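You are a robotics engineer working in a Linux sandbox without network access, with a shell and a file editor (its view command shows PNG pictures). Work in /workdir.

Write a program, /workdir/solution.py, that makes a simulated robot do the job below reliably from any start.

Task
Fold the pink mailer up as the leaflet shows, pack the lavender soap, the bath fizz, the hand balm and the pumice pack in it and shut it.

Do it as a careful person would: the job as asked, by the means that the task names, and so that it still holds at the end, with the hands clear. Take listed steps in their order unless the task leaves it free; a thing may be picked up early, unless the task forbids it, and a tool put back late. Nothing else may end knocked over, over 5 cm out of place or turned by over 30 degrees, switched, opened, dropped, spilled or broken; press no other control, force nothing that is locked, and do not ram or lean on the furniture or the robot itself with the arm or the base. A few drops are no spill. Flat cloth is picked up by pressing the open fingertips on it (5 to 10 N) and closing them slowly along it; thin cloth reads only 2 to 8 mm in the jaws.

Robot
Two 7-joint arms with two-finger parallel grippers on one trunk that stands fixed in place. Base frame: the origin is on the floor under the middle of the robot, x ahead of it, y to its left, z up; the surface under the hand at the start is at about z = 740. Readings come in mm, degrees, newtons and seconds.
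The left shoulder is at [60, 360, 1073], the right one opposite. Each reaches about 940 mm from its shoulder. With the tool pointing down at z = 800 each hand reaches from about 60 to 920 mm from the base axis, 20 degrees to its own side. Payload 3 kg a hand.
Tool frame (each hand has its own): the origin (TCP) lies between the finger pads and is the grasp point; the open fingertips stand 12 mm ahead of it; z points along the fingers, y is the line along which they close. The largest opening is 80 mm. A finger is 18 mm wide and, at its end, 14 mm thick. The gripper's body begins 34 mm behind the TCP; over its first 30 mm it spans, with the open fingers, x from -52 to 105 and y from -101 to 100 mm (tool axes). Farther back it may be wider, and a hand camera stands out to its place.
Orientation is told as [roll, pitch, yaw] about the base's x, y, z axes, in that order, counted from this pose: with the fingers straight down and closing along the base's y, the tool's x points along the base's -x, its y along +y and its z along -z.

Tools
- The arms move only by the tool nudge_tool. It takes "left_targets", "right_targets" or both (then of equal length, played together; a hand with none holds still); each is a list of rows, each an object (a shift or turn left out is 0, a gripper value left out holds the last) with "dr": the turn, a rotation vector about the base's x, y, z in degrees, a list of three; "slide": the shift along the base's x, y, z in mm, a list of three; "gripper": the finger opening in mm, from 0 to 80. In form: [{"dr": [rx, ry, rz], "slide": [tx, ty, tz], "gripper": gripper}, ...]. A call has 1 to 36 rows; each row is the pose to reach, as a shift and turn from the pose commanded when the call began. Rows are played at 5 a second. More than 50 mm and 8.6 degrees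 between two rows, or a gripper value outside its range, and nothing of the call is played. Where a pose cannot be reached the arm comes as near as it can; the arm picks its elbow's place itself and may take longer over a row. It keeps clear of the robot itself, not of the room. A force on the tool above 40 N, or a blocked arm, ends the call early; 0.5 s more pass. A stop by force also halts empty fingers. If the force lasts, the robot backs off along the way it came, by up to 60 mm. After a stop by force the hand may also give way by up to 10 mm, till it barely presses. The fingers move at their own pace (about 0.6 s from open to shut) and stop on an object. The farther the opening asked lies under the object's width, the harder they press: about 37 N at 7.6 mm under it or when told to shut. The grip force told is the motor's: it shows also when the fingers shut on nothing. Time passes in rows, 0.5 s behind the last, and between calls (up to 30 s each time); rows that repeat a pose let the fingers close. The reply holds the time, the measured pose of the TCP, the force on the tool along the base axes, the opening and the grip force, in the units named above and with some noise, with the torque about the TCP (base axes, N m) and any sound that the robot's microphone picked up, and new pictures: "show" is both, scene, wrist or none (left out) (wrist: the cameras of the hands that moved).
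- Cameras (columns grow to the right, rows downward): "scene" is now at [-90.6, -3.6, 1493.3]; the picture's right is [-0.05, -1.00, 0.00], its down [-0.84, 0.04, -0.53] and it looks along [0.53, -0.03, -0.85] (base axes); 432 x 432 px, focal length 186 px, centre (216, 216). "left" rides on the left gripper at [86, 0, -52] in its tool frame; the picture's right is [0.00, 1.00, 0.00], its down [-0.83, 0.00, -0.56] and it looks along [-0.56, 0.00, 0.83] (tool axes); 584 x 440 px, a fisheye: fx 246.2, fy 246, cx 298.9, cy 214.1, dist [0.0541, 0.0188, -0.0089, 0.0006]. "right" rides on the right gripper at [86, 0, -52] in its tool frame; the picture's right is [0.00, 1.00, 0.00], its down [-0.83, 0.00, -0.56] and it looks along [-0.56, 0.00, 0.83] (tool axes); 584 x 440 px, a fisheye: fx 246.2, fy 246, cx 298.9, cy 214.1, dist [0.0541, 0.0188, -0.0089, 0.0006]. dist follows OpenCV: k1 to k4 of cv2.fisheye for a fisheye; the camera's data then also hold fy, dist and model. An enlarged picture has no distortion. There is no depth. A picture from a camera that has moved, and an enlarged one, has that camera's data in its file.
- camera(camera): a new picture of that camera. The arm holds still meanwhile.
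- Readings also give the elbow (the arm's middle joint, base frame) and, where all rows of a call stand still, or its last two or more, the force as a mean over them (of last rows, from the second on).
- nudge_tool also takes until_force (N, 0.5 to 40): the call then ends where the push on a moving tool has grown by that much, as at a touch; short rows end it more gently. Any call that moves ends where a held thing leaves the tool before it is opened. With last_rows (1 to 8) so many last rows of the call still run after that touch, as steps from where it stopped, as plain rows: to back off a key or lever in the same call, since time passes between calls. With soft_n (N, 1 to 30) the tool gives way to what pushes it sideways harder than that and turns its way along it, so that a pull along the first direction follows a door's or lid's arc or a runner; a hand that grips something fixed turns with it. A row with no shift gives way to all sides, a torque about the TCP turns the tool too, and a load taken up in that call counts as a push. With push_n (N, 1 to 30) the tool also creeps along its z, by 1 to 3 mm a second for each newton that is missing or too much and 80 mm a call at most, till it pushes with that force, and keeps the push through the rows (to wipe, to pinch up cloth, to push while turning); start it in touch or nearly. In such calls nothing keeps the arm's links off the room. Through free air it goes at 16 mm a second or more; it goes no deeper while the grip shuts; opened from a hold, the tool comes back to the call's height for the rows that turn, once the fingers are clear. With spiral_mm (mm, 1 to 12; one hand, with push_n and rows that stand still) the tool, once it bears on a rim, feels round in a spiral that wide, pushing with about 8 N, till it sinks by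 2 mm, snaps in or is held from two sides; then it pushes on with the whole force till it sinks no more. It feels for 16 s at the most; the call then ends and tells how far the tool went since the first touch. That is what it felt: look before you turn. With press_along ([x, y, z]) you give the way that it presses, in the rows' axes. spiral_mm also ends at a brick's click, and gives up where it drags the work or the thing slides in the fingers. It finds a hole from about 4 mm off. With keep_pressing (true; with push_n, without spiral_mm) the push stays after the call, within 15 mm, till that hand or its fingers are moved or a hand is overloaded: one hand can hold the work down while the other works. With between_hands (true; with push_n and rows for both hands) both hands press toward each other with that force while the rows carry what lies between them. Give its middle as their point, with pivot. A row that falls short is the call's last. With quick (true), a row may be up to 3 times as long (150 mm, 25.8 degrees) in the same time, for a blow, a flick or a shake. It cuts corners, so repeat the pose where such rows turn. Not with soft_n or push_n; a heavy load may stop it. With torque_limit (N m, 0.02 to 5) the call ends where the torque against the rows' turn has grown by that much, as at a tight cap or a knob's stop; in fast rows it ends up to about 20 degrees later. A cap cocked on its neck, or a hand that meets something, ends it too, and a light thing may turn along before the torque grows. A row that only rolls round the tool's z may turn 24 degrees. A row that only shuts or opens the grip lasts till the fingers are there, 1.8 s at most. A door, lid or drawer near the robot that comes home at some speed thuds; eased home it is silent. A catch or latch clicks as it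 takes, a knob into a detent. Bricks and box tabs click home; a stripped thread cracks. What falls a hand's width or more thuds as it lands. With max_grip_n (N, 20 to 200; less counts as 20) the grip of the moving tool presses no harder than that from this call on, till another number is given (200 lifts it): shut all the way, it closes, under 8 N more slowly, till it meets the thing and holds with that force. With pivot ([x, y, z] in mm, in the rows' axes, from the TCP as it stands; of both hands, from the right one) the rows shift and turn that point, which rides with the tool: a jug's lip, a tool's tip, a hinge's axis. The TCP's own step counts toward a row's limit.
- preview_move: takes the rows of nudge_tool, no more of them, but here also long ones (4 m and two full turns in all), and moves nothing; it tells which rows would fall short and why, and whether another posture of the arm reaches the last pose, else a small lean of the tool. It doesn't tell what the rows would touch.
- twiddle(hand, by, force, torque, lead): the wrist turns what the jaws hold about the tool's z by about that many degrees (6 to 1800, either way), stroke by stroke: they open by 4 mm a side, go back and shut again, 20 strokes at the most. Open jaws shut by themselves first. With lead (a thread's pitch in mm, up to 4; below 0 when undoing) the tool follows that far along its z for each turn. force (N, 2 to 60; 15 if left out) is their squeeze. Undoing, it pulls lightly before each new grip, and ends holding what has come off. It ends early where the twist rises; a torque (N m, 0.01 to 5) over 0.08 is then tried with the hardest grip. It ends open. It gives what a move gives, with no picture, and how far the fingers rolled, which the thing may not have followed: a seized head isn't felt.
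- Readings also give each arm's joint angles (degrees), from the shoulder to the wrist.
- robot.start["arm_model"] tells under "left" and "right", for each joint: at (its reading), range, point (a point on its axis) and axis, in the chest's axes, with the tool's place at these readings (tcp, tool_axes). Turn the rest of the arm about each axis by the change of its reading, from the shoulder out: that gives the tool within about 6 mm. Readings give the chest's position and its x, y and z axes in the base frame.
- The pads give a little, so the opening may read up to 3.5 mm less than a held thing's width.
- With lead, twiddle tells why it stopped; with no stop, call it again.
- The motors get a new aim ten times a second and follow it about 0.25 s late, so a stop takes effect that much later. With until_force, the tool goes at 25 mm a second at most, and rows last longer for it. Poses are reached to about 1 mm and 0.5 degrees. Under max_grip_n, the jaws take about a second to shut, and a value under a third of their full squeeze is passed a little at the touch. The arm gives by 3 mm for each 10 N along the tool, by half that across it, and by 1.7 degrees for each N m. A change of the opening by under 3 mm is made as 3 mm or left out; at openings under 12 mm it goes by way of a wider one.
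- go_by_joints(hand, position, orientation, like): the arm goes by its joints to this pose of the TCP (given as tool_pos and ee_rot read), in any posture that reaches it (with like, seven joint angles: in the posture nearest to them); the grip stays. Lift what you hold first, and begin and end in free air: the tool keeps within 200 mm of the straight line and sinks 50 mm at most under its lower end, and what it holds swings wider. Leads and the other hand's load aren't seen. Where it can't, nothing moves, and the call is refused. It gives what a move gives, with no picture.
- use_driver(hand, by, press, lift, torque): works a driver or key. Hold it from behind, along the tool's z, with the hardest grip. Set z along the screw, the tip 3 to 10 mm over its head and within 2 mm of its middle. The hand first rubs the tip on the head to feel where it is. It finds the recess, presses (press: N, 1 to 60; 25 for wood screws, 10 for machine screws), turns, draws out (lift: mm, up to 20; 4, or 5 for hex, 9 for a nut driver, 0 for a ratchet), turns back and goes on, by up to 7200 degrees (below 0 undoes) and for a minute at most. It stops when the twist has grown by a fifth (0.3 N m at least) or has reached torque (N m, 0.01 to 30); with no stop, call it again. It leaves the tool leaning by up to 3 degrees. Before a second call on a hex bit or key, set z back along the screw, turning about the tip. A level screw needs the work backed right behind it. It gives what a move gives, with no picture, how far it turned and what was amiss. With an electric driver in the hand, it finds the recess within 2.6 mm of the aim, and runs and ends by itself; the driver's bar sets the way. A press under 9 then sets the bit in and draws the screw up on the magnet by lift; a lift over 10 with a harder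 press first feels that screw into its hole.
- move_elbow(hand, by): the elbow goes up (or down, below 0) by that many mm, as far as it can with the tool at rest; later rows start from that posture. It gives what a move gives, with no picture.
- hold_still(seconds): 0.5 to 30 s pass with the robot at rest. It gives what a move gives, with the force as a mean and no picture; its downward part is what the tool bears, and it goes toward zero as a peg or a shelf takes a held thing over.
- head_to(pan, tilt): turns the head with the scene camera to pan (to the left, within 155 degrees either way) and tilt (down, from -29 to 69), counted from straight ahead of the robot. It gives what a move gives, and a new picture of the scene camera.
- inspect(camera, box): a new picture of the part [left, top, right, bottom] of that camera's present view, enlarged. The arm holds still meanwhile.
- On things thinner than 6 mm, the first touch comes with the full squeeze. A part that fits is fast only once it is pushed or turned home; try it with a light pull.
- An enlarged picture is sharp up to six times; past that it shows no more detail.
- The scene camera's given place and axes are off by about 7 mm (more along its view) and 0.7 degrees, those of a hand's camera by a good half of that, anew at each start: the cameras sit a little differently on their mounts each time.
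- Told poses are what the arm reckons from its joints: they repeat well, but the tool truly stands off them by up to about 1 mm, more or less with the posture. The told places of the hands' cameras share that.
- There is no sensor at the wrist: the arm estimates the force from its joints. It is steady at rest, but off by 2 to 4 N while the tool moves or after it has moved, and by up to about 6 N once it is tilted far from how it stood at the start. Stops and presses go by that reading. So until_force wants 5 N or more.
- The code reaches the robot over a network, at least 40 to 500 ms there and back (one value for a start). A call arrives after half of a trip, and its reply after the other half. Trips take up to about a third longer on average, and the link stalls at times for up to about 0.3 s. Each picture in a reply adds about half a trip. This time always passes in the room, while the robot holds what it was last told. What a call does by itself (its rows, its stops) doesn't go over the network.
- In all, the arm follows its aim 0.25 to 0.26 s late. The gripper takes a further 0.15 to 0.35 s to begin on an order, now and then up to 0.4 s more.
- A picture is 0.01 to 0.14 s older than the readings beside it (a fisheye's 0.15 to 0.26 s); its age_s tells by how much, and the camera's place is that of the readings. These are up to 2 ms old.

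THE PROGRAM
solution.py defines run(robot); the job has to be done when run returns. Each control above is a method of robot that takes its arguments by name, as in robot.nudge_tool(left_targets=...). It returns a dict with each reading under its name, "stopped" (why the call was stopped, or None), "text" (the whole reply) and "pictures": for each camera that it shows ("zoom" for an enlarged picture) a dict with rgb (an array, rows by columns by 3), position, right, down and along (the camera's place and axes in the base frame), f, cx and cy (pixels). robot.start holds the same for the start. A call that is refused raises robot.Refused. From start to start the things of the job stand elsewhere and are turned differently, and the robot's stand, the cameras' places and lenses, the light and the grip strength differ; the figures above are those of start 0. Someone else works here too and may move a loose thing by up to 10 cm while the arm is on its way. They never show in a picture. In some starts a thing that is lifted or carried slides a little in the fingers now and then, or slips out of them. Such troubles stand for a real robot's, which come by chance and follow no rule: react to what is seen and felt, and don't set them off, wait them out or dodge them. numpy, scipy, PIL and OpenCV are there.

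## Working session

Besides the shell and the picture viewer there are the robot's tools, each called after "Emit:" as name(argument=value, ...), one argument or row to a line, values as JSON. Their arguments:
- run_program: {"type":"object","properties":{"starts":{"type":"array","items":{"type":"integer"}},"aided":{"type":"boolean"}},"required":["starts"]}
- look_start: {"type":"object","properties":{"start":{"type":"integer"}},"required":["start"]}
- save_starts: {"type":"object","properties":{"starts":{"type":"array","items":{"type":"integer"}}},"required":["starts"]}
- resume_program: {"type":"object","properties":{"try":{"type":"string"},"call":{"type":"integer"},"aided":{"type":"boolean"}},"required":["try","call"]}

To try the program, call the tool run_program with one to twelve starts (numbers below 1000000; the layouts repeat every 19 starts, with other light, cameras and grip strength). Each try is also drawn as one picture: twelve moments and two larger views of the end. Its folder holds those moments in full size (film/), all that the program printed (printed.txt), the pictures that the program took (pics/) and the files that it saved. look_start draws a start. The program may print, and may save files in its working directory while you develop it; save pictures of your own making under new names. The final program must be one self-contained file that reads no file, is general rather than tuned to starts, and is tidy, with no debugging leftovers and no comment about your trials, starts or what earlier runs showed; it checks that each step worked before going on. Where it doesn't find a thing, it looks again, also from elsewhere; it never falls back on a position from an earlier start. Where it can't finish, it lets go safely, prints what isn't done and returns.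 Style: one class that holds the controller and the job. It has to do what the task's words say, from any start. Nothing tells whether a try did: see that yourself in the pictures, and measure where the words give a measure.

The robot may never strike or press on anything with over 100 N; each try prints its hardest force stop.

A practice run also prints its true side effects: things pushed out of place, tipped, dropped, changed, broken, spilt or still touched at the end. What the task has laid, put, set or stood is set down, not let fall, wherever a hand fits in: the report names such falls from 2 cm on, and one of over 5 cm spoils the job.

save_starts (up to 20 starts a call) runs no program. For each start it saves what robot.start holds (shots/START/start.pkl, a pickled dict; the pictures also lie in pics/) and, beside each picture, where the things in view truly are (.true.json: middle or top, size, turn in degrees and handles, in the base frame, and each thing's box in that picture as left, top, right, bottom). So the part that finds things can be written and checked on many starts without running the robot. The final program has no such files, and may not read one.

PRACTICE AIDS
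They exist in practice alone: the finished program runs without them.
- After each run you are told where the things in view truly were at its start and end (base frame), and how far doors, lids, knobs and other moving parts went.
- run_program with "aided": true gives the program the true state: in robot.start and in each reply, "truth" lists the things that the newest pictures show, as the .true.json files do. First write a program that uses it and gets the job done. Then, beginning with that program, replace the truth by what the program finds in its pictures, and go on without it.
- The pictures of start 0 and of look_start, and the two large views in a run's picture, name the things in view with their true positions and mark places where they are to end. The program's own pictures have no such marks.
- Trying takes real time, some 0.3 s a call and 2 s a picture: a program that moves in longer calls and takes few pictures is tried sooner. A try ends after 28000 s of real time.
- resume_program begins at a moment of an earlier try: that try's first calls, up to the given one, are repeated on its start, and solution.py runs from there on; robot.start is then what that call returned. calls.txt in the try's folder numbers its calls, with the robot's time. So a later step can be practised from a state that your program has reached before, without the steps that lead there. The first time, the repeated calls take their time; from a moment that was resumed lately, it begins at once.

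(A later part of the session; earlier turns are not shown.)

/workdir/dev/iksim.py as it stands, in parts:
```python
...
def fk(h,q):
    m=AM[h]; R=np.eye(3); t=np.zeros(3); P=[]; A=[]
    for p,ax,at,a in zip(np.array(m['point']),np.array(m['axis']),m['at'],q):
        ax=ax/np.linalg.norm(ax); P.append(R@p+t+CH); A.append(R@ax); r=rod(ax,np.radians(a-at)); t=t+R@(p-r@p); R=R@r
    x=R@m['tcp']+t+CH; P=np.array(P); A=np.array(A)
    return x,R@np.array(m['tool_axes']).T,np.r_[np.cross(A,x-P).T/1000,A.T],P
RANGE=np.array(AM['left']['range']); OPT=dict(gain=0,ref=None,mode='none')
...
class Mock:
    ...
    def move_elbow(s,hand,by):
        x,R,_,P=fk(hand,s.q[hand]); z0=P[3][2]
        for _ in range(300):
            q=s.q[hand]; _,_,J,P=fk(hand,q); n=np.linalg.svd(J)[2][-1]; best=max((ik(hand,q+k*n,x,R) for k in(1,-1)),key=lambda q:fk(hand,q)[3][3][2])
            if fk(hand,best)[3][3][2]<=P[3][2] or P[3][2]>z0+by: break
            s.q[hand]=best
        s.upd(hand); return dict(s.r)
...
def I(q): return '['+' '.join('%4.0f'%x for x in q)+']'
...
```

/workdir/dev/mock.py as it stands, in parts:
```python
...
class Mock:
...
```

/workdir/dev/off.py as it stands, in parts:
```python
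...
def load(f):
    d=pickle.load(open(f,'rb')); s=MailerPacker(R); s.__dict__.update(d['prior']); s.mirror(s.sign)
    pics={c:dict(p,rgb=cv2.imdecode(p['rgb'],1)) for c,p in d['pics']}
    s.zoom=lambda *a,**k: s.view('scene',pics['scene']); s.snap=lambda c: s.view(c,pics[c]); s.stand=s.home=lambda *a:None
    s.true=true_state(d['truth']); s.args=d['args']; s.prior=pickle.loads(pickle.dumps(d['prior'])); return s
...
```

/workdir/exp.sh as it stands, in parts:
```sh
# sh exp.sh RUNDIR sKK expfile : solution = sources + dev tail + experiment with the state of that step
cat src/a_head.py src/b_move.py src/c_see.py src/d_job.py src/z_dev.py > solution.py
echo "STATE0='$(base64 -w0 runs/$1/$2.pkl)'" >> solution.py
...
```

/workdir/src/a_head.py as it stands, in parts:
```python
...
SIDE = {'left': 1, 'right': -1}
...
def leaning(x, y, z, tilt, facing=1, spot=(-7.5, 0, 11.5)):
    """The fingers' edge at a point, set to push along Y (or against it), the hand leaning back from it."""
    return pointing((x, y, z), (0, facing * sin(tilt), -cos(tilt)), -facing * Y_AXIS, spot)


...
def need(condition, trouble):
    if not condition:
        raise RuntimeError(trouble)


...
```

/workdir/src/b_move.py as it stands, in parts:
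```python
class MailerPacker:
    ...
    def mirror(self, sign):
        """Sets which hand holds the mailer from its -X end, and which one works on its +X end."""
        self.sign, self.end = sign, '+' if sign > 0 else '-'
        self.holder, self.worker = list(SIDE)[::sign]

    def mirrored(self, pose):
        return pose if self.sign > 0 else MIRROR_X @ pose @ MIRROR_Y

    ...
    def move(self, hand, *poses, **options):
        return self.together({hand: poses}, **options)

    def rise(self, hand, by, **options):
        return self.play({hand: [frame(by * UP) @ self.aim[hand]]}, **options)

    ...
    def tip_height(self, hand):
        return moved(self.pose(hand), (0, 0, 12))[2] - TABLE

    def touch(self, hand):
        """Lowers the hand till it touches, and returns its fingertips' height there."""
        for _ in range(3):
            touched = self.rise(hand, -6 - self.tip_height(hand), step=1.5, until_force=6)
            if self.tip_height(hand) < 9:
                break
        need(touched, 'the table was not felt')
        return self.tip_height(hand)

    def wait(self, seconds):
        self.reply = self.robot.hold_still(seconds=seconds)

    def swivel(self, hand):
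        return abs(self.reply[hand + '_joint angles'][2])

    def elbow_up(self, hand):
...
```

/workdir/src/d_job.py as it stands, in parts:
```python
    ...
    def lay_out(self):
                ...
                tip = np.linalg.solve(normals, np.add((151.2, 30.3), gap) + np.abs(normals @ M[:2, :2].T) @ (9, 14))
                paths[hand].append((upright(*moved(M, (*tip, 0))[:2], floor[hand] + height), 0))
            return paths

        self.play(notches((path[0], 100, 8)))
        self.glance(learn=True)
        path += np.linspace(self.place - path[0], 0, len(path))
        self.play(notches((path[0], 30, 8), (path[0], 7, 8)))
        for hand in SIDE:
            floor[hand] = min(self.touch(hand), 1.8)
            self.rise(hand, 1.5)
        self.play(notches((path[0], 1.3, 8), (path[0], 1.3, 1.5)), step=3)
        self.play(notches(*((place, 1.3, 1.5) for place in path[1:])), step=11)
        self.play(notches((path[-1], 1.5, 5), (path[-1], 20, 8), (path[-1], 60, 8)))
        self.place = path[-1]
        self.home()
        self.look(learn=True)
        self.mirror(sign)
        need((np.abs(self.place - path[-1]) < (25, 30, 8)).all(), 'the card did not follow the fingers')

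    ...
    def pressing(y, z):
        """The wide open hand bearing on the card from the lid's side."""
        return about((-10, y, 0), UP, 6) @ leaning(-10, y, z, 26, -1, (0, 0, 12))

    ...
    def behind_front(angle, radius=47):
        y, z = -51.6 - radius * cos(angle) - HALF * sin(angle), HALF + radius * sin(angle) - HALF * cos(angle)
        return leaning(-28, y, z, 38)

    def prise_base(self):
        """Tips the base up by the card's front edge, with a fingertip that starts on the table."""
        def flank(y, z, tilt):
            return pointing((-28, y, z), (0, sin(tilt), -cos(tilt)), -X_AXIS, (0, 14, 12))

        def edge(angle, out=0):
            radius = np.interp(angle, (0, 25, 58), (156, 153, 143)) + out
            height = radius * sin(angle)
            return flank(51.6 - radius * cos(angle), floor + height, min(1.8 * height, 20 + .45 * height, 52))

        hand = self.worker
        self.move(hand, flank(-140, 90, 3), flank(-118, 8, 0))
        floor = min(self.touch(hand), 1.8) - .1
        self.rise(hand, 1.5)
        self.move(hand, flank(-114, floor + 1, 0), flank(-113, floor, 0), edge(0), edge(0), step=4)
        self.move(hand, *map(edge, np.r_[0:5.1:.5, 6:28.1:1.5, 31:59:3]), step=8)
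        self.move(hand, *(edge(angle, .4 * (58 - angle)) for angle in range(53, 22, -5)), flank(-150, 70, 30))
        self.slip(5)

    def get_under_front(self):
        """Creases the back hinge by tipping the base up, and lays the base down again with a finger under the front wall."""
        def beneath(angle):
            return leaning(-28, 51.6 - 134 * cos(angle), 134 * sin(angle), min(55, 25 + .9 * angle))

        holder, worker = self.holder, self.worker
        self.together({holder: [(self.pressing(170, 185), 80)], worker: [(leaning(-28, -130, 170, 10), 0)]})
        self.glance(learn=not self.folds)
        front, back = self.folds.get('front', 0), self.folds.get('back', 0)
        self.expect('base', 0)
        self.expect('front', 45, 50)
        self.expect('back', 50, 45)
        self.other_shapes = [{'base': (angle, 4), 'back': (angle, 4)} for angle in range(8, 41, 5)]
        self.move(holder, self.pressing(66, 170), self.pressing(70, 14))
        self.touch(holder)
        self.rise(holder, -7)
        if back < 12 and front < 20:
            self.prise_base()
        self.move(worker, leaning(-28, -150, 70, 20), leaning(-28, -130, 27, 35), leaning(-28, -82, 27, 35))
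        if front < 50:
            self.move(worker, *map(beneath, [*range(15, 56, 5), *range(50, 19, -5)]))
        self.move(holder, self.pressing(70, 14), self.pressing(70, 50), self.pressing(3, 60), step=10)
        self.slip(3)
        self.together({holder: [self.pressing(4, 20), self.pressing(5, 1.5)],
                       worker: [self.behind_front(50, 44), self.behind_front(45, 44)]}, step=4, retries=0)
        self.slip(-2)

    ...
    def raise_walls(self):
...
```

```bash
cd /workdir; cat > dev/ik4.py <<'E'
import sys; sys.path.insert(0,'dev')
from iksim import *
def segd(a,b,c,d):
    s=np.linspace(0,1,30)[:,None]; return np.linalg.norm((a+(b-a)*s)[:,None]-(c+(d-c)*s)[None],axis=2).min()
def gap(ql,qr):
    L=fk('left',ql)[3]; R=fk('right',qr)[3]
    return min(segd(L[i],L[j],R[k],R[l]) for i,j in((1,3),(3,5)) for k,l in((1,3),(3,5)))
if __name__=='__main__':
    for ql,qr in (([-40,48,58,151,10,-4,-97],[54,36,-4,121,88,15,-116]),([-38,50,54,145,0,0,-89],[36,39,12,118,70,8,-106]),([87,46,-41,121,100,38,-116],[-40,48,60,151,17,-6,-100]),([48,28,-20,143,41,14,-13],[32,35,12,124,79,10,-118])):
        for h,q in(('left',ql),('right',qr)):
            x,R,J,P=fk(h,q); print(h,'tcp',I(x),'sh',I(P[1]),'elbow',I(P[3]),'wrist',I(P[5]))
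        print(gap(ql,qr))
    print(RANGE)
E
python3 dev/ik4.py; grep -h -A1 'pin_front.*NOTE' runs/06*/log.txt | cut -c1-260 | head -30
```

```text
left tcp [ 431  101  784] sh [  60  360 1073] elbow [ 308  476 1252] wrist [ 350  226  952]
right tcp [ 453   51  757] sh [  60 -360 1073] elbow [ 213 -159 1280] wrist [ 367    8  960]
218.8224649052588
left tcp [ 464  100  775] sh [  60  360 1073] elbow [ 317  476 1239] wrist [ 384  233  938]
right tcp [ 488   55  755] sh [  60 -360 1073] elbow [ 262 -192 1268] wrist [ 393    0  952]
233.35072723340934
left tcp [ 462  -46  755] sh [  60  360 1073] elbow [ 129   93 1248] wrist [ 377    2  958]
right tcp [ 435  -99  789] sh [  60 -360 1073] elbow [ 307 -474 1254] wrist [ 349 -217  960]
220.71574452351965
left tcp [ 472  208  751] sh [  60  360 1073] elbow [ 226  218 1316] wrist [ 386  192  958]
right tcp [ 481    1  757] sh [  60 -360 1073] elbow [ 261 -214 1286] wrist [ 397  -40  961]
232.32032719383497
[[-164.  164.]
 [ -99.   99.]
 [-164.  164.]
 [   6.  174.]
 [-164.  164.]
 [ -33.  179.]
 [-209.  119.]]
 85 t121 pin_front:879 L[-28 -90 27.8] F[1 -3 0] w0 box[0 5 3 -0] fr=38 ba=16 NOTE stopped in row 2 (right hand): the force on the tool passed its limit at 40 N (the readings are from after the stop); the commanded pose is now the measured one
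    q [-51 48 48 156 -35 -7 -65] [41 35 10 123 75 13 -117]
--
 93 t157 pin_front:879 L[-28 -81 37.9] F[0 -1 2] w0 box[-0 5 3 -2] fr=52 ba=17 NOTE stopped in row 5 (right hand): the force on the tool passed its limit at 40 N (the readings are from after the stop); the commanded pose is now the measured one
    q [-57 56 52 149 -67 5 -40] [75 38 -27 122 93 30 -120]
--
 93 t138 pin_front:879 R[-28 -81 38.0] F[-0 -2 1] w0 box[-2 6 3 -2] fr=50 ba=17 NOTE stopped in row 5 (left hand): the force on the tool passed its limit at 40 N (the readings are from after the stop); the commanded pose is now the measured one
    q [54 35 -6 122 82 20 -119] [-51 50 50 152 -48 -3 -52]
--
 84 t129 pin_front:917 L[-28 -33 37.0] F[-0 -0 -1] w0 box[4 28 1 -3] fr=87 ba=18 NOTE stopped in row 11 (right hand): the force on the tool passed its limit at 40 N (the readings are from after the stop); the commanded pose is now the measured one
    q [-32 48 52 133 17 7 -98] [60 47 -24 105 76 37 -112]
--
 84 t120 pin_front:917 L[-29 -76 39.7] F[1 -1 -2] w0 box[0 6 4 -1] fr=56 ba=17 NOTE stopped in row 5 (right hand): the force on the tool passed its limit at 40 N (the readings are from after the stop); the commanded pose is now the measured one
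    q [-49 47 49 156 -41 -6 -57] [91 44 -42 125 100 40 -120]
--
 85 t145 pin_front:917 R[-27 -79 38.3] F[2 -1 0] w0 box[-1 7 2 -2] fr=53 ba=17 NOTE stopped in row 5 (left hand): the force on the tool passed its limit at 40 N (the readings are from after the stop); the commanded pose is now the measured one
    q [43 36 4 120 72 17 -115] [-51 51 51 149 -46 -0 -53]
 86 t146 pin_front:917 L[-9 6 8.9] F[-1 4 6] w80 box[-2 7 2 -3] fr=51 ba=17 NOTE stopped in row 4 (left hand): the force on the tool passed its limit at 40 N (the readings are from after the stop); the commanded pose is now the measured one
    q [43 36 4 120 72 17 -115] [-51 51 51 149 -46 -0 -53]
--
117 t216 pin_front:917 R[-28 -28 33.5] F[1 1 3] w0 box[2 -3 0 -0] fr=133 ba=13 NOTE stopped in row 11 (left hand): the force on the tool passed its limit at 40 N (the readings are from after the stop); the commanded pose is now the measured one
    q [50 35 -5 121 79 22 -121] [-34 49 49 147 -22 -9 -63]
--
106 t145 pin_front:917 R[-28 -29 36.4] F[-1 -1 2] w0 box[1 11 0 -1] fr=116 ba=17 NOTE stopped in row 11 (left hand): the arm was blocked (hand on something outside); the commanded pose is now the measured one
    q [40 37 9 120 73 12 -111] [-41 47 58 149 10 -1 -97]
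--
137 t211 pin_front:917 R[-26 -46 54.9] F[-1 -4 10] w9 box[1 27 0 -0] fr=70 ba=17 NOTE stopped in row 9 (right hand): the force on the tool passed its limit at 54 N (the readings are from after the stop); the commanded pose is now the measured one
    q [53 34 -9 124 87 22 -123] [-40 48 57 147 -14 -0 -75]
--
139 t214 pin_front:917 R[-26 -46 54.4] F[2 -1 3] w0 box[-0 30 0 -1] fr=65 ba=18 NOTE stopped in row 3 (right hand): the force on the tool passed its limit at 59 N (the readings are from after the stop); the commanded pose is now the measured one
```

```bash
cd /workdir; python3 - <<'E'
import re
p='src/d_job.py'; s=open(p).read()
old=s[s.index("        hand = self.worker\n        self.move(hand, flank(-140, 90, 3)"):s.index("        self.move(hand, flank(-114, floor + 1, 0)")]
new="""        hand = self.worker
        self.move(hand, flank(-140, 90, 3), flank(-118, 8, 0))
        floor = self.feel_table(hand) - .1
        self.hold_down()
"""
s=s.replace(old,new)
old=s[s.index("        self.touch(holder)\n"):s.index("        self.move(worker, leaning(-28, -150, 70, 20)")]
new="""        if back < 12 and front < 20:
            self.prise_base()
        else:
            self.hold_down()
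"""
s=s.replace(old,new)
s=s.replace('''    def prise_base(self):''','''    def hold_down(self):
        need(self.touch(self.holder), 'the card was not felt')
        self.rise(self.holder, -7)

    def prise_base(self):''')
s=s.replace("""        for hand in SIDE:
            floor[hand] = min(self.touch(hand), 1.8)
            self.rise(hand, 1.5)
""","""        floor = {hand: self.feel_table(hand) for hand in SIDE}
""")
open(p,'w').write(s)
p='src/b_move.py'; s=open(p).read()
old=s[s.index("    def touch(self, hand):"):s.index("    def wait(self")]
new='''    def touch(self, hand):
        """Lowers the hand till it touches something near the table, and returns whether it did."""
        for _ in range(3):
            touched = self.rise(hand, -6 - self.tip_height(hand), step=1.5, until_force=6)
            if self.tip_height(hand) < 9:
                break
        return touched

    def feel_table(self, hand):
        """Returns the height at which the fingertips meet the table, and leaves them just over it."""
        floor = min(self.tip_height(hand), 1.8) if self.touch(hand) else .8
        self.rise(hand, floor + 1.5 - self.tip_height(hand))
        return floor

'''
s=s.replace(old,new)
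open(p,'w').write(s)
E
cat > dev/ik5.py <<'E'
import sys; sys.path.insert(0,'dev')
from ik4 import *
G,C=load()
for mode in ('none','first','late','both'):
  print(mode)
  for place,sign in(((478,-67,-2),1),((437,67,-179),-1),((400,67,-179),-1),((574,60,-179),-1)):
    m=Mock(); s=C(m); s.place=np.array(place,float); s.mirror(sign)
    og=s.glance; op=s.pin_front
    def gl(*a,**k):
        if mode in('first','both'): s.reply=m.move_elbow(s.holder,200)
        return og(*a,**k)
    s.glance=gl
    om=s.move
    def mv(hand,*p,**k):
        r=om(hand,*p,**k)
        if mode in('late','both') and hand==s.holder and k.get('step')==10: s.reply=m.move_elbow(s.holder,200)
        return r
    s.move=mv
    try: s.raise_walls()
    except RuntimeError as e: print(e)
    t=[x for x in m.trace if x[0]=='pin_front'][0]; h=3 if s.holder=='left' else 4
    Q=np.array([t[h] for t in m.trace]); W=np.array([t[7-h] for t in m.trace])
    print(place,'gap %.0f'%gap(t[3],t[4]),'H',I(t[h]),'W',I(t[7-h]),'Hmin',I(Q.min(0)),'max',I(Q.max(0)))
E
python3 dev/ik5.py
```

```text
none
(478, -67, -2) gap 240 H [  43   37    6  120   79   13 -116] W [ -35   50   51  148  -13   -8  -73] Hmin [   4  -29  -11  120    0   13 -145] max [  46   37    6  153   95   57    4]
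(437, 67, -179) gap 255 H [  52   35   -0  123   92   14 -123] W [ -32   47   44  152  -34  -13  -55] Hmin [   4  -29  -18  123    0   14 -150] max [  55   35    0  154  103   56    5]
(400, 67, -179) gap 273 H [  63   33   -7  127  102   16 -127] W [ -18   41   29  153  -55  -24  -32] Hmin [   5  -29  -28  127   -0   15 -154] max [  64   33   -0  160  110   55    5]
(574, 60, -179) gap 212 H [  32   44    8  109   55   17 -100] W [ -23   46   48  129   36    8 -113] Hmin [   4  -29   -3  109    0   17 -139] max [  35   44   13  153   85   55    4]
first
(478, -67, -2) gap 238 H [  55   37   -8  119   85   20 -117] W [ -35   50   51  148  -13   -8  -73] Hmin [  14  -29  -25  119   -5   20 -146] max [  58   37   -8  153   96   59    9]
(437, 67, -179) gap 255 H [  39   36   13  123   88    8 -123] W [ -32   47   44  152  -34  -13  -55] Hmin [  -5  -29  -16  123    6    8 -150] max [  48   36   13  154  101   56    0]
(400, 67, -179) gap 270 H [  43   34   12  126  100    7 -131] W [ -18   41   29  153  -55  -24  -32] Hmin [  -9  -30  -20  126    8    7 -154] max [  55   34   14  160  109   56   -2]
(574, 60, -179) gap 218 H [  26   44   14  110   47   14  -95] W [ -23   46   48  129   36    8 -113] Hmin [  -3  -29   -3  110    5   13 -139] max [  29   44   23  153   83   55    1]
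late
(478, -67, -2) gap 241 H [  41   37    8  120   77   12 -115] W [ -35   50   51  148  -13   -8  -73] Hmin [   2  -29  -11  120    1   12 -145] max [  46   37    8  153   94   57    4]
(437, 67, -179) gap 255 H [  47   35    5  123   90   11 -123] W [ -32   47   44  152  -34  -13  -55] Hmin [   0  -29  -16  123    2   11 -150] max [  55   35    5  154  102   55    3]
(400, 67, -179) gap 272 H [  54   33    2  126  101   12 -129] W [ -18   41   29  153  -55  -24  -32] Hmin [  -1  -29  -20  126    3   12 -154] max [  64   33    6  160  109   55    2]
(574, 60, -179) gap 211 H [  33   44    7  109   56   17 -100] W [ -23   46   48  129   36    8 -113] Hmin [   5  -29   -3  109   -0   17 -139] max [  35   44   11  153   86   56    5]
both
(478, -67, -2) gap 241 H [  40   37    8  120   77   12 -115] W [ -35   50   51  148  -13   -8  -73] Hmin [   2  -29  -11  120    1   12 -145] max [  58   37    8  153   94   57    3]
(437, 67, -179) gap 255 H [  47   35    5  123   90   11 -123] W [ -32   47   44  152  -34  -13  -55] Hmin [   0  -29  -16  123    2   11 -150] max [  48   35   11  154  102   55    3]
(400, 67, -179) gap 272 H [  54   33    1  126  101   12 -129] W [ -18   41   29  153  -55  -24  -32] Hmin [  -1  -29  -20  126    3    8 -154] max [  55   33   11  160  109   55    2]
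(574, 60, -179) gap 211 H [  32   44    7  109   56   17 -100] W [ -23   46   48  129   36    8 -113] Hmin [   5  -29   -3  109   -0   13 -139] max [  32   44   16  153   86   56    5]
```

```bash
cd /workdir; python3 - <<'E'
import sys; sys.path.insert(0,'dev')
from iksim import *
G,C=load(); mv=G['moved']
for n,M in (('worker',C.behind_front(45,44)),('worker139',C.behind_front(139)),('holder',C.pressing(5,7))):
    print(n,'cam',mv(M,(96,0,-55)).round(),'corner',mv(M,(105,0,-34)).round(),'other',mv(M,(-52,0,-34)).round(),'wrist',mv(M,(0,0,-207)).round())
E
ls dev; grep -n "cube\|camera" dev/*.md 2>/dev/null | head; ls runs/075_start12 runs/075_start12/film
```

```text
worker cam [ -28. -206.   20.] corner [ -28. -200.   -2.] other [-28. -77.  95.] wrist [ -28. -224.  199.]
worker139 cam [ -28. -140.   22.] corner [ -28. -134.   -0.] other [-28. -10.  97.] wrist [ -28. -157.  201.]
holder cam [-22. 120.  25.] corner [-22. 119.   2.] other [ -7. -21.  71.] wrist [-20. 100. 204.]
arm.py
cal.pkl
col.py
e1.py
e2.py
e3.py
e4.py
e5.py
e6.py
e7.py
e8.py
final.py
frames.json
ik2.py
ik3.py
ik4.py
ik5.py
iksim.py
job.py
job_053.py
lib0.py
mock.py
off.py
p0.py
p2.py
p3.py
r.py
r_053.py
sheet.py
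src_061
src_069
t1.py
t1b.py
t2.py
t3.py
t4.py
t5.py
tail.py
top.py
v1.py
v2.py
v3.py
vt.py
runs/075_start12:
calls.txt
f01_take_stock.pkl
f02_take_stock.pkl
f03_clear_table.pkl
f04_lay_out.pkl
f05_lay_out.pkl
f06_get_under_front.pkl
f07_insist.pkl
f08_get_under_front.pkl
f09_insist.pkl
f10_get_under_front.pkl
f11_insist.pkl
f12_get_under_front.pkl
film
film.png
log.txt
pics
printed.txt
s00.pkl
s01.pkl
s02.pkl
s03.pkl
solution.py

runs/075_start12/film:
00_0s.png
01_15s.png
02_35s.png
03_58s.png
04_82s.png
05_111s.png
06_135s.png
07_172s.png
08_206s.png
09_258s.png
10_305s.png
11_367s.png
```

```bash
cd /workdir; cat > dev/ik6.py <<'E'
import sys; sys.path.insert(0,'dev')
from ik4 import *
G,C=load()
def swing(m,h,q3):
    x,R,_,P=fk(h,m.q[h])
    for _ in range(400):
        q=m.q[h]
        if abs(q[2]-q3)<1: break
        n=np.linalg.svd(fk(h,q)[2])[2][-1]; n*=np.sign(n[2]*(q3-q[2])); m.q[h]=ik(h,q+n,x,R)
    m.upd(h); return dict(m.r)
for q3 in (None,20,35,50):
  print(q3)
  for place,sign in(((400,67,-179),-1),((437,67,-179),-1),((478,-67,-2),1),((574,60,-179),-1)):
    m=Mock(); s=C(m); s.place=np.array(place,float); s.mirror(sign)
    og=s.glance
    def gl(*a,**k):
        if q3 is not None: s.reply=swing(m,s.holder,q3)
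        s.q0=m.q[s.holder].copy()
        return og(*a,**k)
    s.glance=gl
    try: s.raise_walls()
    except RuntimeError as e: print(e)
    t=[x for x in m.trace if x[0]=='pin_front'][0]; h=3 if s.holder=='left' else 4
    Q=np.array([t[h] for t in m.trace[1:]]); E=np.array([fk(s.holder,q)[3][3] for q in Q])
    print(place[0],'q0',I(s.q0),'gap %.0f'%gap(t[3],t[4]),'H',I(t[h]),'Hmin',I(Q.min(0)),'max',I(Q.max(0)),'elbow y max',np.abs(E[:,1]).max().round())
E
python3 dev/ik6.py; grep -h -A1 'pin_front\|get_under_front' runs/069*/log.txt runs/075*/log.txt| grep ' q \[' | cut -c1-100 | sort | uniq | head -20
```

```text
None
400 q0 [  55  -13  -20  159   45   22  -90] gap 273 H [  63   33   -7  127  102   16 -127] Hmin [   5  -29  -28  127   -0   15 -154] max [  64   33   -0  160  110   55    5] elbow y max 368.0
437 q0 [  48   -7  -16  153   48   25  -95] gap 255 H [  52   35   -0  123   92   14 -123] Hmin [   4  -29  -18  123    0   14 -150] max [  55   35    0  154  103   56    5] elbow y max 366.0
478 q0 [  40   -1  -11  146   48   29  -98] gap 240 H [  43   37    6  120   79   13 -116] Hmin [   4  -29  -11  120    0   13 -145] max [  46   37    6  153   95   57    4] elbow y max 365.0
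574 q0 [  26   10   -3  130   44   35  -98] gap 212 H [  32   44    8  109   55   17 -100] Hmin [   4  -29   -1  109    0   17 -139] max [  35   44   13  153   85   55    4] elbow y max 364.0
20
400 q0 [  17  -13   19  158   58   28  -99] gap 273 H [   6   50   51  127   78  -18 -127] Hmin [ -29  -34   22  127   21  -18 -154] max [  26   50   51  159  110   58  -12] elbow y max 325.0
437 q0 [  14   -7   19  152   54   28  -99] gap 267 H [  18   41   35  127   67   -5 -111] Hmin [ -25  -32   20  127   18   -8 -148] max [  26   42   43  154   99   58  -10] elbow y max 330.0
478 q0 [  10   -1   19  145   49   30  -98] gap 260 H [  19   41   28  124   51    1  -99] Hmin [ -22  -32   22  124   16   -1 -146] max [  24   41   34  153   92   57   -8] elbow y max 344.0
574 q0 [   3   11   20  131   38   33  -94] gap 232 H [  18   46   21  112   33   10  -86] Hmin [ -23  -31   20  112   13    9 -138] max [  20   46   45  153   76   56   -5] elbow y max 379.0
35
400 q0 [   2  -14   34  157   62   31 -101] gap 290 H [   9   45   46  131   64  -15 -110] Hmin [  -7  -29  -11  131    5  -21 -154] max [  50   51   56  160  109   55    1] elbow y max 342.0
437 q0 [  -2   -8   35  152   57   30 -101] gap 286 H [  14   42   37  130   48   -7  -94] Hmin [  -3  -29   -8  129    4  -11 -150] max [  43   43   44  154  101   55    1] elbow y max 346.0
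478 q0 [  -5   -1   34  145   49   30  -99] gap 276 H [  14   42   32  126   36   -2  -86] Hmin [  -0  -29   -5  124    3   -4 -145] max [  36   42   37  153   94   56    2] elbow y max 352.0
574 q0 [ -12   12   34  131   33   31  -91] gap 246 H [  12   47   26  113   19    8  -76] Hmin [ -43  -34   26  113   19    7 -129] max [  12   47   68  153   57   59  -13] elbow y max 466.0
50
400 q0 [ -13  -18   50  157   67   35 -104] gap 318 H [  11   43   42  136   41  -13  -88] Hmin [  -7  -29  -11  133    5  -17 -154] max [  49   45   55  160  109   55    1] elbow y max 342.0
437 q0 [ -16  -10   49  152   60   33 -103] gap 304 H [  12   42   36  133   32   -8  -81] Hmin [  -5  -29   -8  129    4  -11 -150] max [  43   43   49  154  101   55    1] elbow y max 346.0
478 q0 [ -20   -2   49  145   50   31  -99] gap 290 H [  12   43   32  128   23   -3  -76] Hmin [  -4  -29   -5  124    3   -5 -145] max [  36   43   44  153   94   56    2] elbow y max 352.0
574 q0 [ -26   15   49  132   25   29  -85] gap 259 H [   8   49   29  114    7    8  -66] Hmin [  -5  -29   -1  112    0    6 -139] max [  27   49   38  153   85   55    4] elbow y max 365.0
    q [-32 48 52 133 17 7 -98] [60 47 -24 105 76 37 -112]
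    q [-37 49 55 144 6 1 -93] [54 38 -8 117 84 18 -112]
    q [-38 47 56 144 10 2 -97] [64 40 -19 117 89 25 -113]
    q [-38 50 54 145 0 -0 -89] [36 39 12 118 70 8 -106]
    q [-40 48 58 151 10 -4 -97] [54 36 -4 121 88 15 -116]
    q [-49 47 49 156 -41 -6 -57] [91 44 -42 125 100 40 -120]
    q [40 37 9 120 73 12 -111] [-41 47 58 149 10 -1 -97]
    q [43 36 4 120 72 17 -115] [-51 51 51 149 -46 -0 -53]
    q [50 35 -5 121 79 22 -121] [-34 49 49 147 -22 -9 -63]
    q [53 34 -9 124 86 21 -122] [-39 48 56 147 -14 -2 -74]
    q [53 34 -9 124 86 21 -122] [-39 48 56 148 -14 -2 -74]
    q [53 34 -9 124 87 22 -123] [-40 48 57 147 -14 -0 -75]
    q [87 46 -41 121 100 38 -116] [-40 48 60 151 17 -6 -100]
```

```bash
cd /workdir; sed -n 168,184p runs/075_start3/log.txt | cut -c1-200; grep -c tidied runs/069*/log.txt; grep -h 'tidied' -B1 runs/069*/log.txt | grep -o 't[0-9]* [a-z_]*:[0-9]*' | cut -d' ' -f2 | sort | uniq -c; grep -h "leant" runs/069*/log.txt | cut -c1-50,100-260 | head
```

```text
!! FAILED raise the front and back walls RuntimeError('the front wall did not come up')
185 t389 let_go:446 R[-29 -22 9.4] F[-1 1 -1] w16.0 box[1 -2 0 -1]  
186 t390 let_go:447 R[-28 -56 49.3] F[0 2 -1] w16.0 box[1 -2 0 -1]  
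  elbow right [-18 27 46 142 85 15 -148] None ['right hand out of reach, approached as far as the arm can: row 1']
188 t395 let_go:449 R[-27 -81 238.9] F[0 2 -0] w16.0 box[1 -2 0 -1]  
189 t398 home:424 R[-36 -277 279.6] F[-1 3 0] w16.0 box[1 -2 0 -1]  
  tidied right [5 -29 -0 153 0 55 5]
191 t402 let_go:446 L[-10 7 7.0] F[-2 4 16] w80.0 q3=-123 box[1 -2 0 -1]  
192 t403 let_go:447 L[-12 32 50.6] F[0 1 0] w80.0 q3=-118 box[1 -0 0 -1]  
  elbow left [161 -48 -132 129 -60 11 -12] None ['left hand out of reach, approached as far as the arm can: row 1']
194 t407 let_go:449 L[-13 57 240.4] F[-1 1 -0] w80.0 q3=-90 box[1 -0 0 -1]  
195 t410 home:424 L[-73 383 279.5] F[1 1 3] w80.0 box[1 -0 0 -1]  
  tidied left [54 -44 -46 151 -34 66 32]
197 t412 home:424 L[-73 382 281.0] F[-1 2 3] w80.0 box[1 -0 0 -1]  NOTE the left upper arm leant on something, up to 13 N
    q [55 -42 -48 152 -34 64 32] [4 -29 0 154 0 55 5]
  tidied left [40 -38 -33 152 -22 61 23]
== end call 198 t=416
runs/069_start0/log.txt:3
runs/069_start1/log.txt:8
runs/069_start13/log.txt:4
runs/069_start14/log.txt:7
runs/069_start16/log.txt:1
runs/069_start2/log.txt:4
runs/069_start3/log.txt:3
runs/069_start5/log.txt:5
runs/069_start6/log.txt:6
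runs/069_start7/log.txt:9
runs/069_start8/log.txt:6
runs/069_start9/log.txt:3
     52 home:414
 93 t148 let_go:431 R[-9 7 7.4] F[2 -1 -1] w80 boxnt on something, up to 46 N | hardest press of base, trunk or arm so far: 46 N | stopped in row 1 (left hand): the arm was blocked (forearm on something outside)
 94 t148 let_go:431 R[-9 7 7.4] F[2 -1 -1] w80 boxnt on something, up to 18 N | hardest press of base, trunk or arm so far: 46 N
 95 t150 let_go:432 R[-10 32 56.8] F[2 -0 -2] w80  leant on something, up to 28 N | hardest press of base, trunk or arm so far: 46 N
 96 t152 let_go:433 R[-9 36 86.4] F[2 -0 -2] w80 bleant on something, up to 82 N | hardest press of base, trunk or arm so far: 79 N | stopped in row 3 (left hand): the arm was blocked (forearm on something outsi
100 t154 prise_front:884 R[-12 1 87.7] F[2 1 -1] w 0 18 -0] fr=62 ba=19 NOTE the left forearm leant on something, up to 55 N | hardest press of base, trunk or arm so far: 79 N | stopped in row 2 (left hand): the
101 t156 home:414 L[-126 -308 273.9] F[-0 0 -0] w0 forearm leant on something, up to 52 N | hardest press of base, trunk or arm so far: 79 N | stopped in row 1 (left hand): the arm was blocked (forearm on someth
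102 t157 home:414 L[-129 -314 279.5] F[-1 1 -1] w0 forearm leant on something, up to 45 N | hardest press of base, trunk or arm so far: 79 N
104 t159 let_go:431 R[-12 1 87.5] F[2 0 -2] w80 boeant on something, up to 20 N | hardest press of base, trunk or arm so far: 79 N
105 t161 let_go:432 R[-13 26 136.6] F[1 -0 -2] w80m leant on something, up to 29 N | hardest press of base, trunk or arm so far: 79 N
106 t162 let_go:433 R[-13 46 216.8] F[2 -1 -0] w80m leant on something, up to 61 N | hardest press of base, trunk or arm so far: 79 N | stopped in row 3 (left hand): the arm was blocked (forearm on something out
```

```bash
cd /workdir; for r in runs/069* runs/075*; do echo -n "$r: "; grep 'q3=' $r/log.txt | sed -E 's/^ *[0-9]+ t[0-9]+ ([a-z_]+):[0-9]+ .*([LR])\[[^]]*\] F\[[^]]*\] w[0-9.]+ q3=(-?[0-9]+).*/\1 \2\3/' | awk '{if($1!=p){printf " %s",$1}; printf " %s",$2; p=$1}' | cut -c1-420; echo; done
```

```text
runs/069_start0: 
runs/069_start1:  home L-128 prise_front L72 L72 raise_walls L107 home L138 steady_lid R71 lift_side R74 R71 first_side R70 free_lid R71 R71 R123 home R140

runs/069_start13:  let_go L91 home L141 prise_front L137 home L138 L139 prise_front L138 home L138 L138 prise_front L137 home L137 L138

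runs/069_start14:  prise_front R74 R75 R71 raise_walls R109 home R139

runs/069_start16:  prise_front L72 L72 pin_front R-71 raise_back R-115 R-91 R-117 R-113 R-112 R-112 R-99 raise_walls L105 home R-100 let_go L112 L122 L120 home L112 let_go R-100 R-99 R-99 R-98 R-98 R-96 R-96 R-95 R-95 R-94 R-94 R-93 R-93 R-92 R-92 R-90

runs/069_start2:  prise_front R-80 R-139 R-133 R-132 L78 L79 L70 R-120 R-120 pin_front R-100 raise_back R-120 R-110 R-121 R-120 R-120 let_go L113 home L139 let_go R-120 R-114 R-88 prise_front L77 L78 raise_walls L108 home L139

runs/069_start3:  let_go R101 home R140 prise_front R73 R73 let_go R101 home R140

runs/069_start5:  prise_front R70 R71 let_go R111 home R140 prise_front R74 R74 let_go R102 home R139 prise_front R72 R72 let_go R98 home R139 prise_front L-144 L-146 L-145 R72 R73 L-134 L-129 let_go R99 home R140 let_go L-129 L-121 L-84

runs/069_start6:  prise_front L73 L74 raise_walls L103 home L139 free_front R72 take_lid R73 R73 steady_lid R71 lift_side R73 R72 free_lid R71 R71 R111 home R133

runs/069_start7:  raise_walls L76 steady_lid R71 lift_side R74 R71 first_side R71 latch_side R71 free_lid R72 R72 R124 home R139

runs/069_start8:  prise_front R72 R72 raise_walls R103 home R138

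runs/069_start9:  raise_walls L100 home L138

runs/075_start10:  pick L116 L124 L124 L115 set_aside L119 L119 L110 let_go L86 home L86 let_go L85 home L85 let_go L103 home L136 let_go L103 home L136

runs/075_start11:  get_under_front L-138 L-131 L-130 prise_base R72 R73 get_under_front L-118 L-121 let_go R110 home R140 let_go L-121 L-116 L-86 R103 home R136 prise_base R70 let_go R103 home R137 let_go R106 home R139

runs/075_start12:  prise_base L75 L76 L75 L76 let_go L123 home L140 prise_base L75 L75 L75 L75 let_go L122 home L140

runs/075_start13: 
runs/075_start15: 
runs/075_start16:  prise_base L70 let_go L123 home L139 prise_base L72 L72 let_go L128 home L140 prise_base L71 L72 let_go L125 home L140 prise_base L71 L72 let_go L123 home L139

runs/075_start17:  get_under_front L-74 prise_base R74 R74 let_go R118 home R140 get_under_front L-75 prise_base R74 R74 let_go R116 home R139 prise_base R74 R74 let_go R124 home R140

runs/075_start18:  let_go R101 home R133 let_go R85 home R85 let_go R102 home R136 let_go R106 home R139

runs/075_start3:  prise_base R73 R74 let_go R125 home R143 prise_base R74 R74 let_go R125 home R142 get_under_front L-83 L-139 L-135 L-134 prise_base R73 R74 get_under_front L-123 L-123 let_go L-123 L-118 L-90

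runs/075_start4:  pick L115 L122 L122 L114 set_aside L114 L114 L101 pick L99 L109 L113 L113 L108 set_aside L112 L112 L103 prise_base L70 L71 let_go L106 home L140 prise_base L70 L71 let_go L105 home L138 get_under_front R-139 R-130 R-129 prise_base L70 get_under_front R-119 R-121 let_go L107 home L140 let_go R-121 R-116 R-85 prise_base L70 let_go L104 home L140

runs/075_start7: 
runs/075_start8:  prise_base R70 R71 let_go R123 home R140 prise_base R73 R73 let_go R122 home R140 prise_base R72 R73 let_go R122 home R142 prise_base R73 R74 let_go R122 home R140
```

```bash
cd /workdir; cat > dev/ik7.py <<'E'
import sys; sys.path.insert(0,'dev')
from ik4 import *
G,C=load(); mv=G['moved']
def solve(h,q,M):
    q=np.array(q,float)
    for _ in range(8): q=ik(h,q,M[:3,3],M[:3,:3])
    return q
home=np.array([5,-29,0,153,0,55,5.])
for like in ([0,20,40,138,45,18,-95],[0,25,30,135,45,15,-95]):
  for place,sign in(((400,67,-179),-1),((437,67,-179),-1),((478,-67,-2),1),((574,60,-179),-1)):
    m=Mock(); s=C(m); s.place=np.array(place,float); s.mirror(sign); h=s.holder
    P=lambda M:G['on_table'](*s.place)@s.mirrored(M)
    q=solve(h,like,P(C.pressing(66,170)))
    T=np.array([mv(np.linalg.inv(G['on_table'](*s.place)),fk(h,home+(q-home)*t)[0]) for t in np.linspace(0,1,7)])
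    q2=q
    for M in G['blend'](P(C.pressing(66,170)),P(C.pressing(5,7)),h,20): q2=ik(h,q2,M[:3,3],M[:3,:3])
    print(place[0],I(q),I(q2),' '.join(I(t) for t in T[1:-1]))
# worker exit by joints
for q in ([-45,30,70,150,-30,15,-70],):
  for place,sign in(((437,67,-179),-1),((478,67,-179),-1),((574,60,-179),-1)):
    m=Mock(); s=C(m); s.place=np.array(place,float); s.mirror(sign); h=s.worker
    P=lambda M:G['on_table'](*s.place)@s.mirrored(M)
    q1=solve(h,q,P(G['leaning'](-28,-110,100,20)))
    T=np.array([mv(np.linalg.inv(G['on_table'](*s.place)),fk(h,q1+(home-q1)*t)[0]) for t in np.linspace(0,1,7)])
    print(place[0],I(q1),' '.join(I(t) for t in T), 'elbow y',[int(fk(h,q1+(home-q1)*t)[3][3][1]) for t in np.linspace(0,1,5)])
E
python3 dev/ik7.py
```

```text
400 [   0    1   49  148   55   18  -87] [  13   42   42  134   46  -12  -91] [ -43  335  280] [ -50  275  260] [ -48  218  238] [ -37  164  217] [ -17  115  197]
437 [   2    5   43  144   47   18  -84] [  14   41   36  131   40   -7  -86] [ -11  339  281] [ -24  283  260] [ -28  227  238] [ -23  172  217] [ -10  119  197]
478 [   3   10   37  138   39   20  -83] [  15   42   31  126   34   -1  -83] [ -31  343  282] [ -11  290  263] [   1  235  241] [   5  179  219] [   1  124  199]
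574 [   6   20   27  124   29   26  -79] [  16   46   24  112   25   10  -79] [ 109  342  288] [  75  294  272] [  49  240  252] [  29  184  229] [  17  127  205]
400 [   3    1   46  148   55   18  -87] [  13   42   42  134   49  -12  -94] [ -43  334  280] [ -50  274  261] [ -48  217  239] [ -37  163  218] [ -17  114  198]
437 [   5    5   40  144   48   18  -85] [  15   41   36  130   43   -7  -89] [ -11  339  281] [ -23  282  262] [ -27  225  240] [ -23  170  219] [ -10  119  199]
478 [   7   10   33  138   41   21  -84] [  16   41   30  125   37   -1  -86] [ -31  342  283] [ -11  289  264] [   1  233  244] [   5  177  222] [   1  123  201]
574 [  11   19   22  123   32   26  -81] [  18   45   22  112   30   11  -83] [ 109  341  289] [  76  292  275] [  49  238  256] [  29  182  233] [  16  126  208]
437 [ -68   24   78  162  -22   10  -59] [  28 -121  108] [  34 -175   77] [  26 -225   83] [  10 -260  119] [  -4 -275  174] [  -9 -273  237] [  -1 -260  298] elbow y [464, 392, 342, 330, 367]
478 [ -61   26   71  155  -22   13  -61] [  28 -121  108] [  39 -173   82] [  37 -221   92] [  29 -255  130] [  23 -271  183] [  26 -271  242] [  40 -261  298] elbow y [466, 395, 346, 334, 367]
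574 [ -46   34   58  137  -22   22  -62] [  28 -121  108] [  51 -167   95] [  64 -212  113] [  74 -246  153] [  88 -266  203] [ 108 -273  254] [ 135 -270  298] elbow y [465, 398, 352, 340, 367]
```

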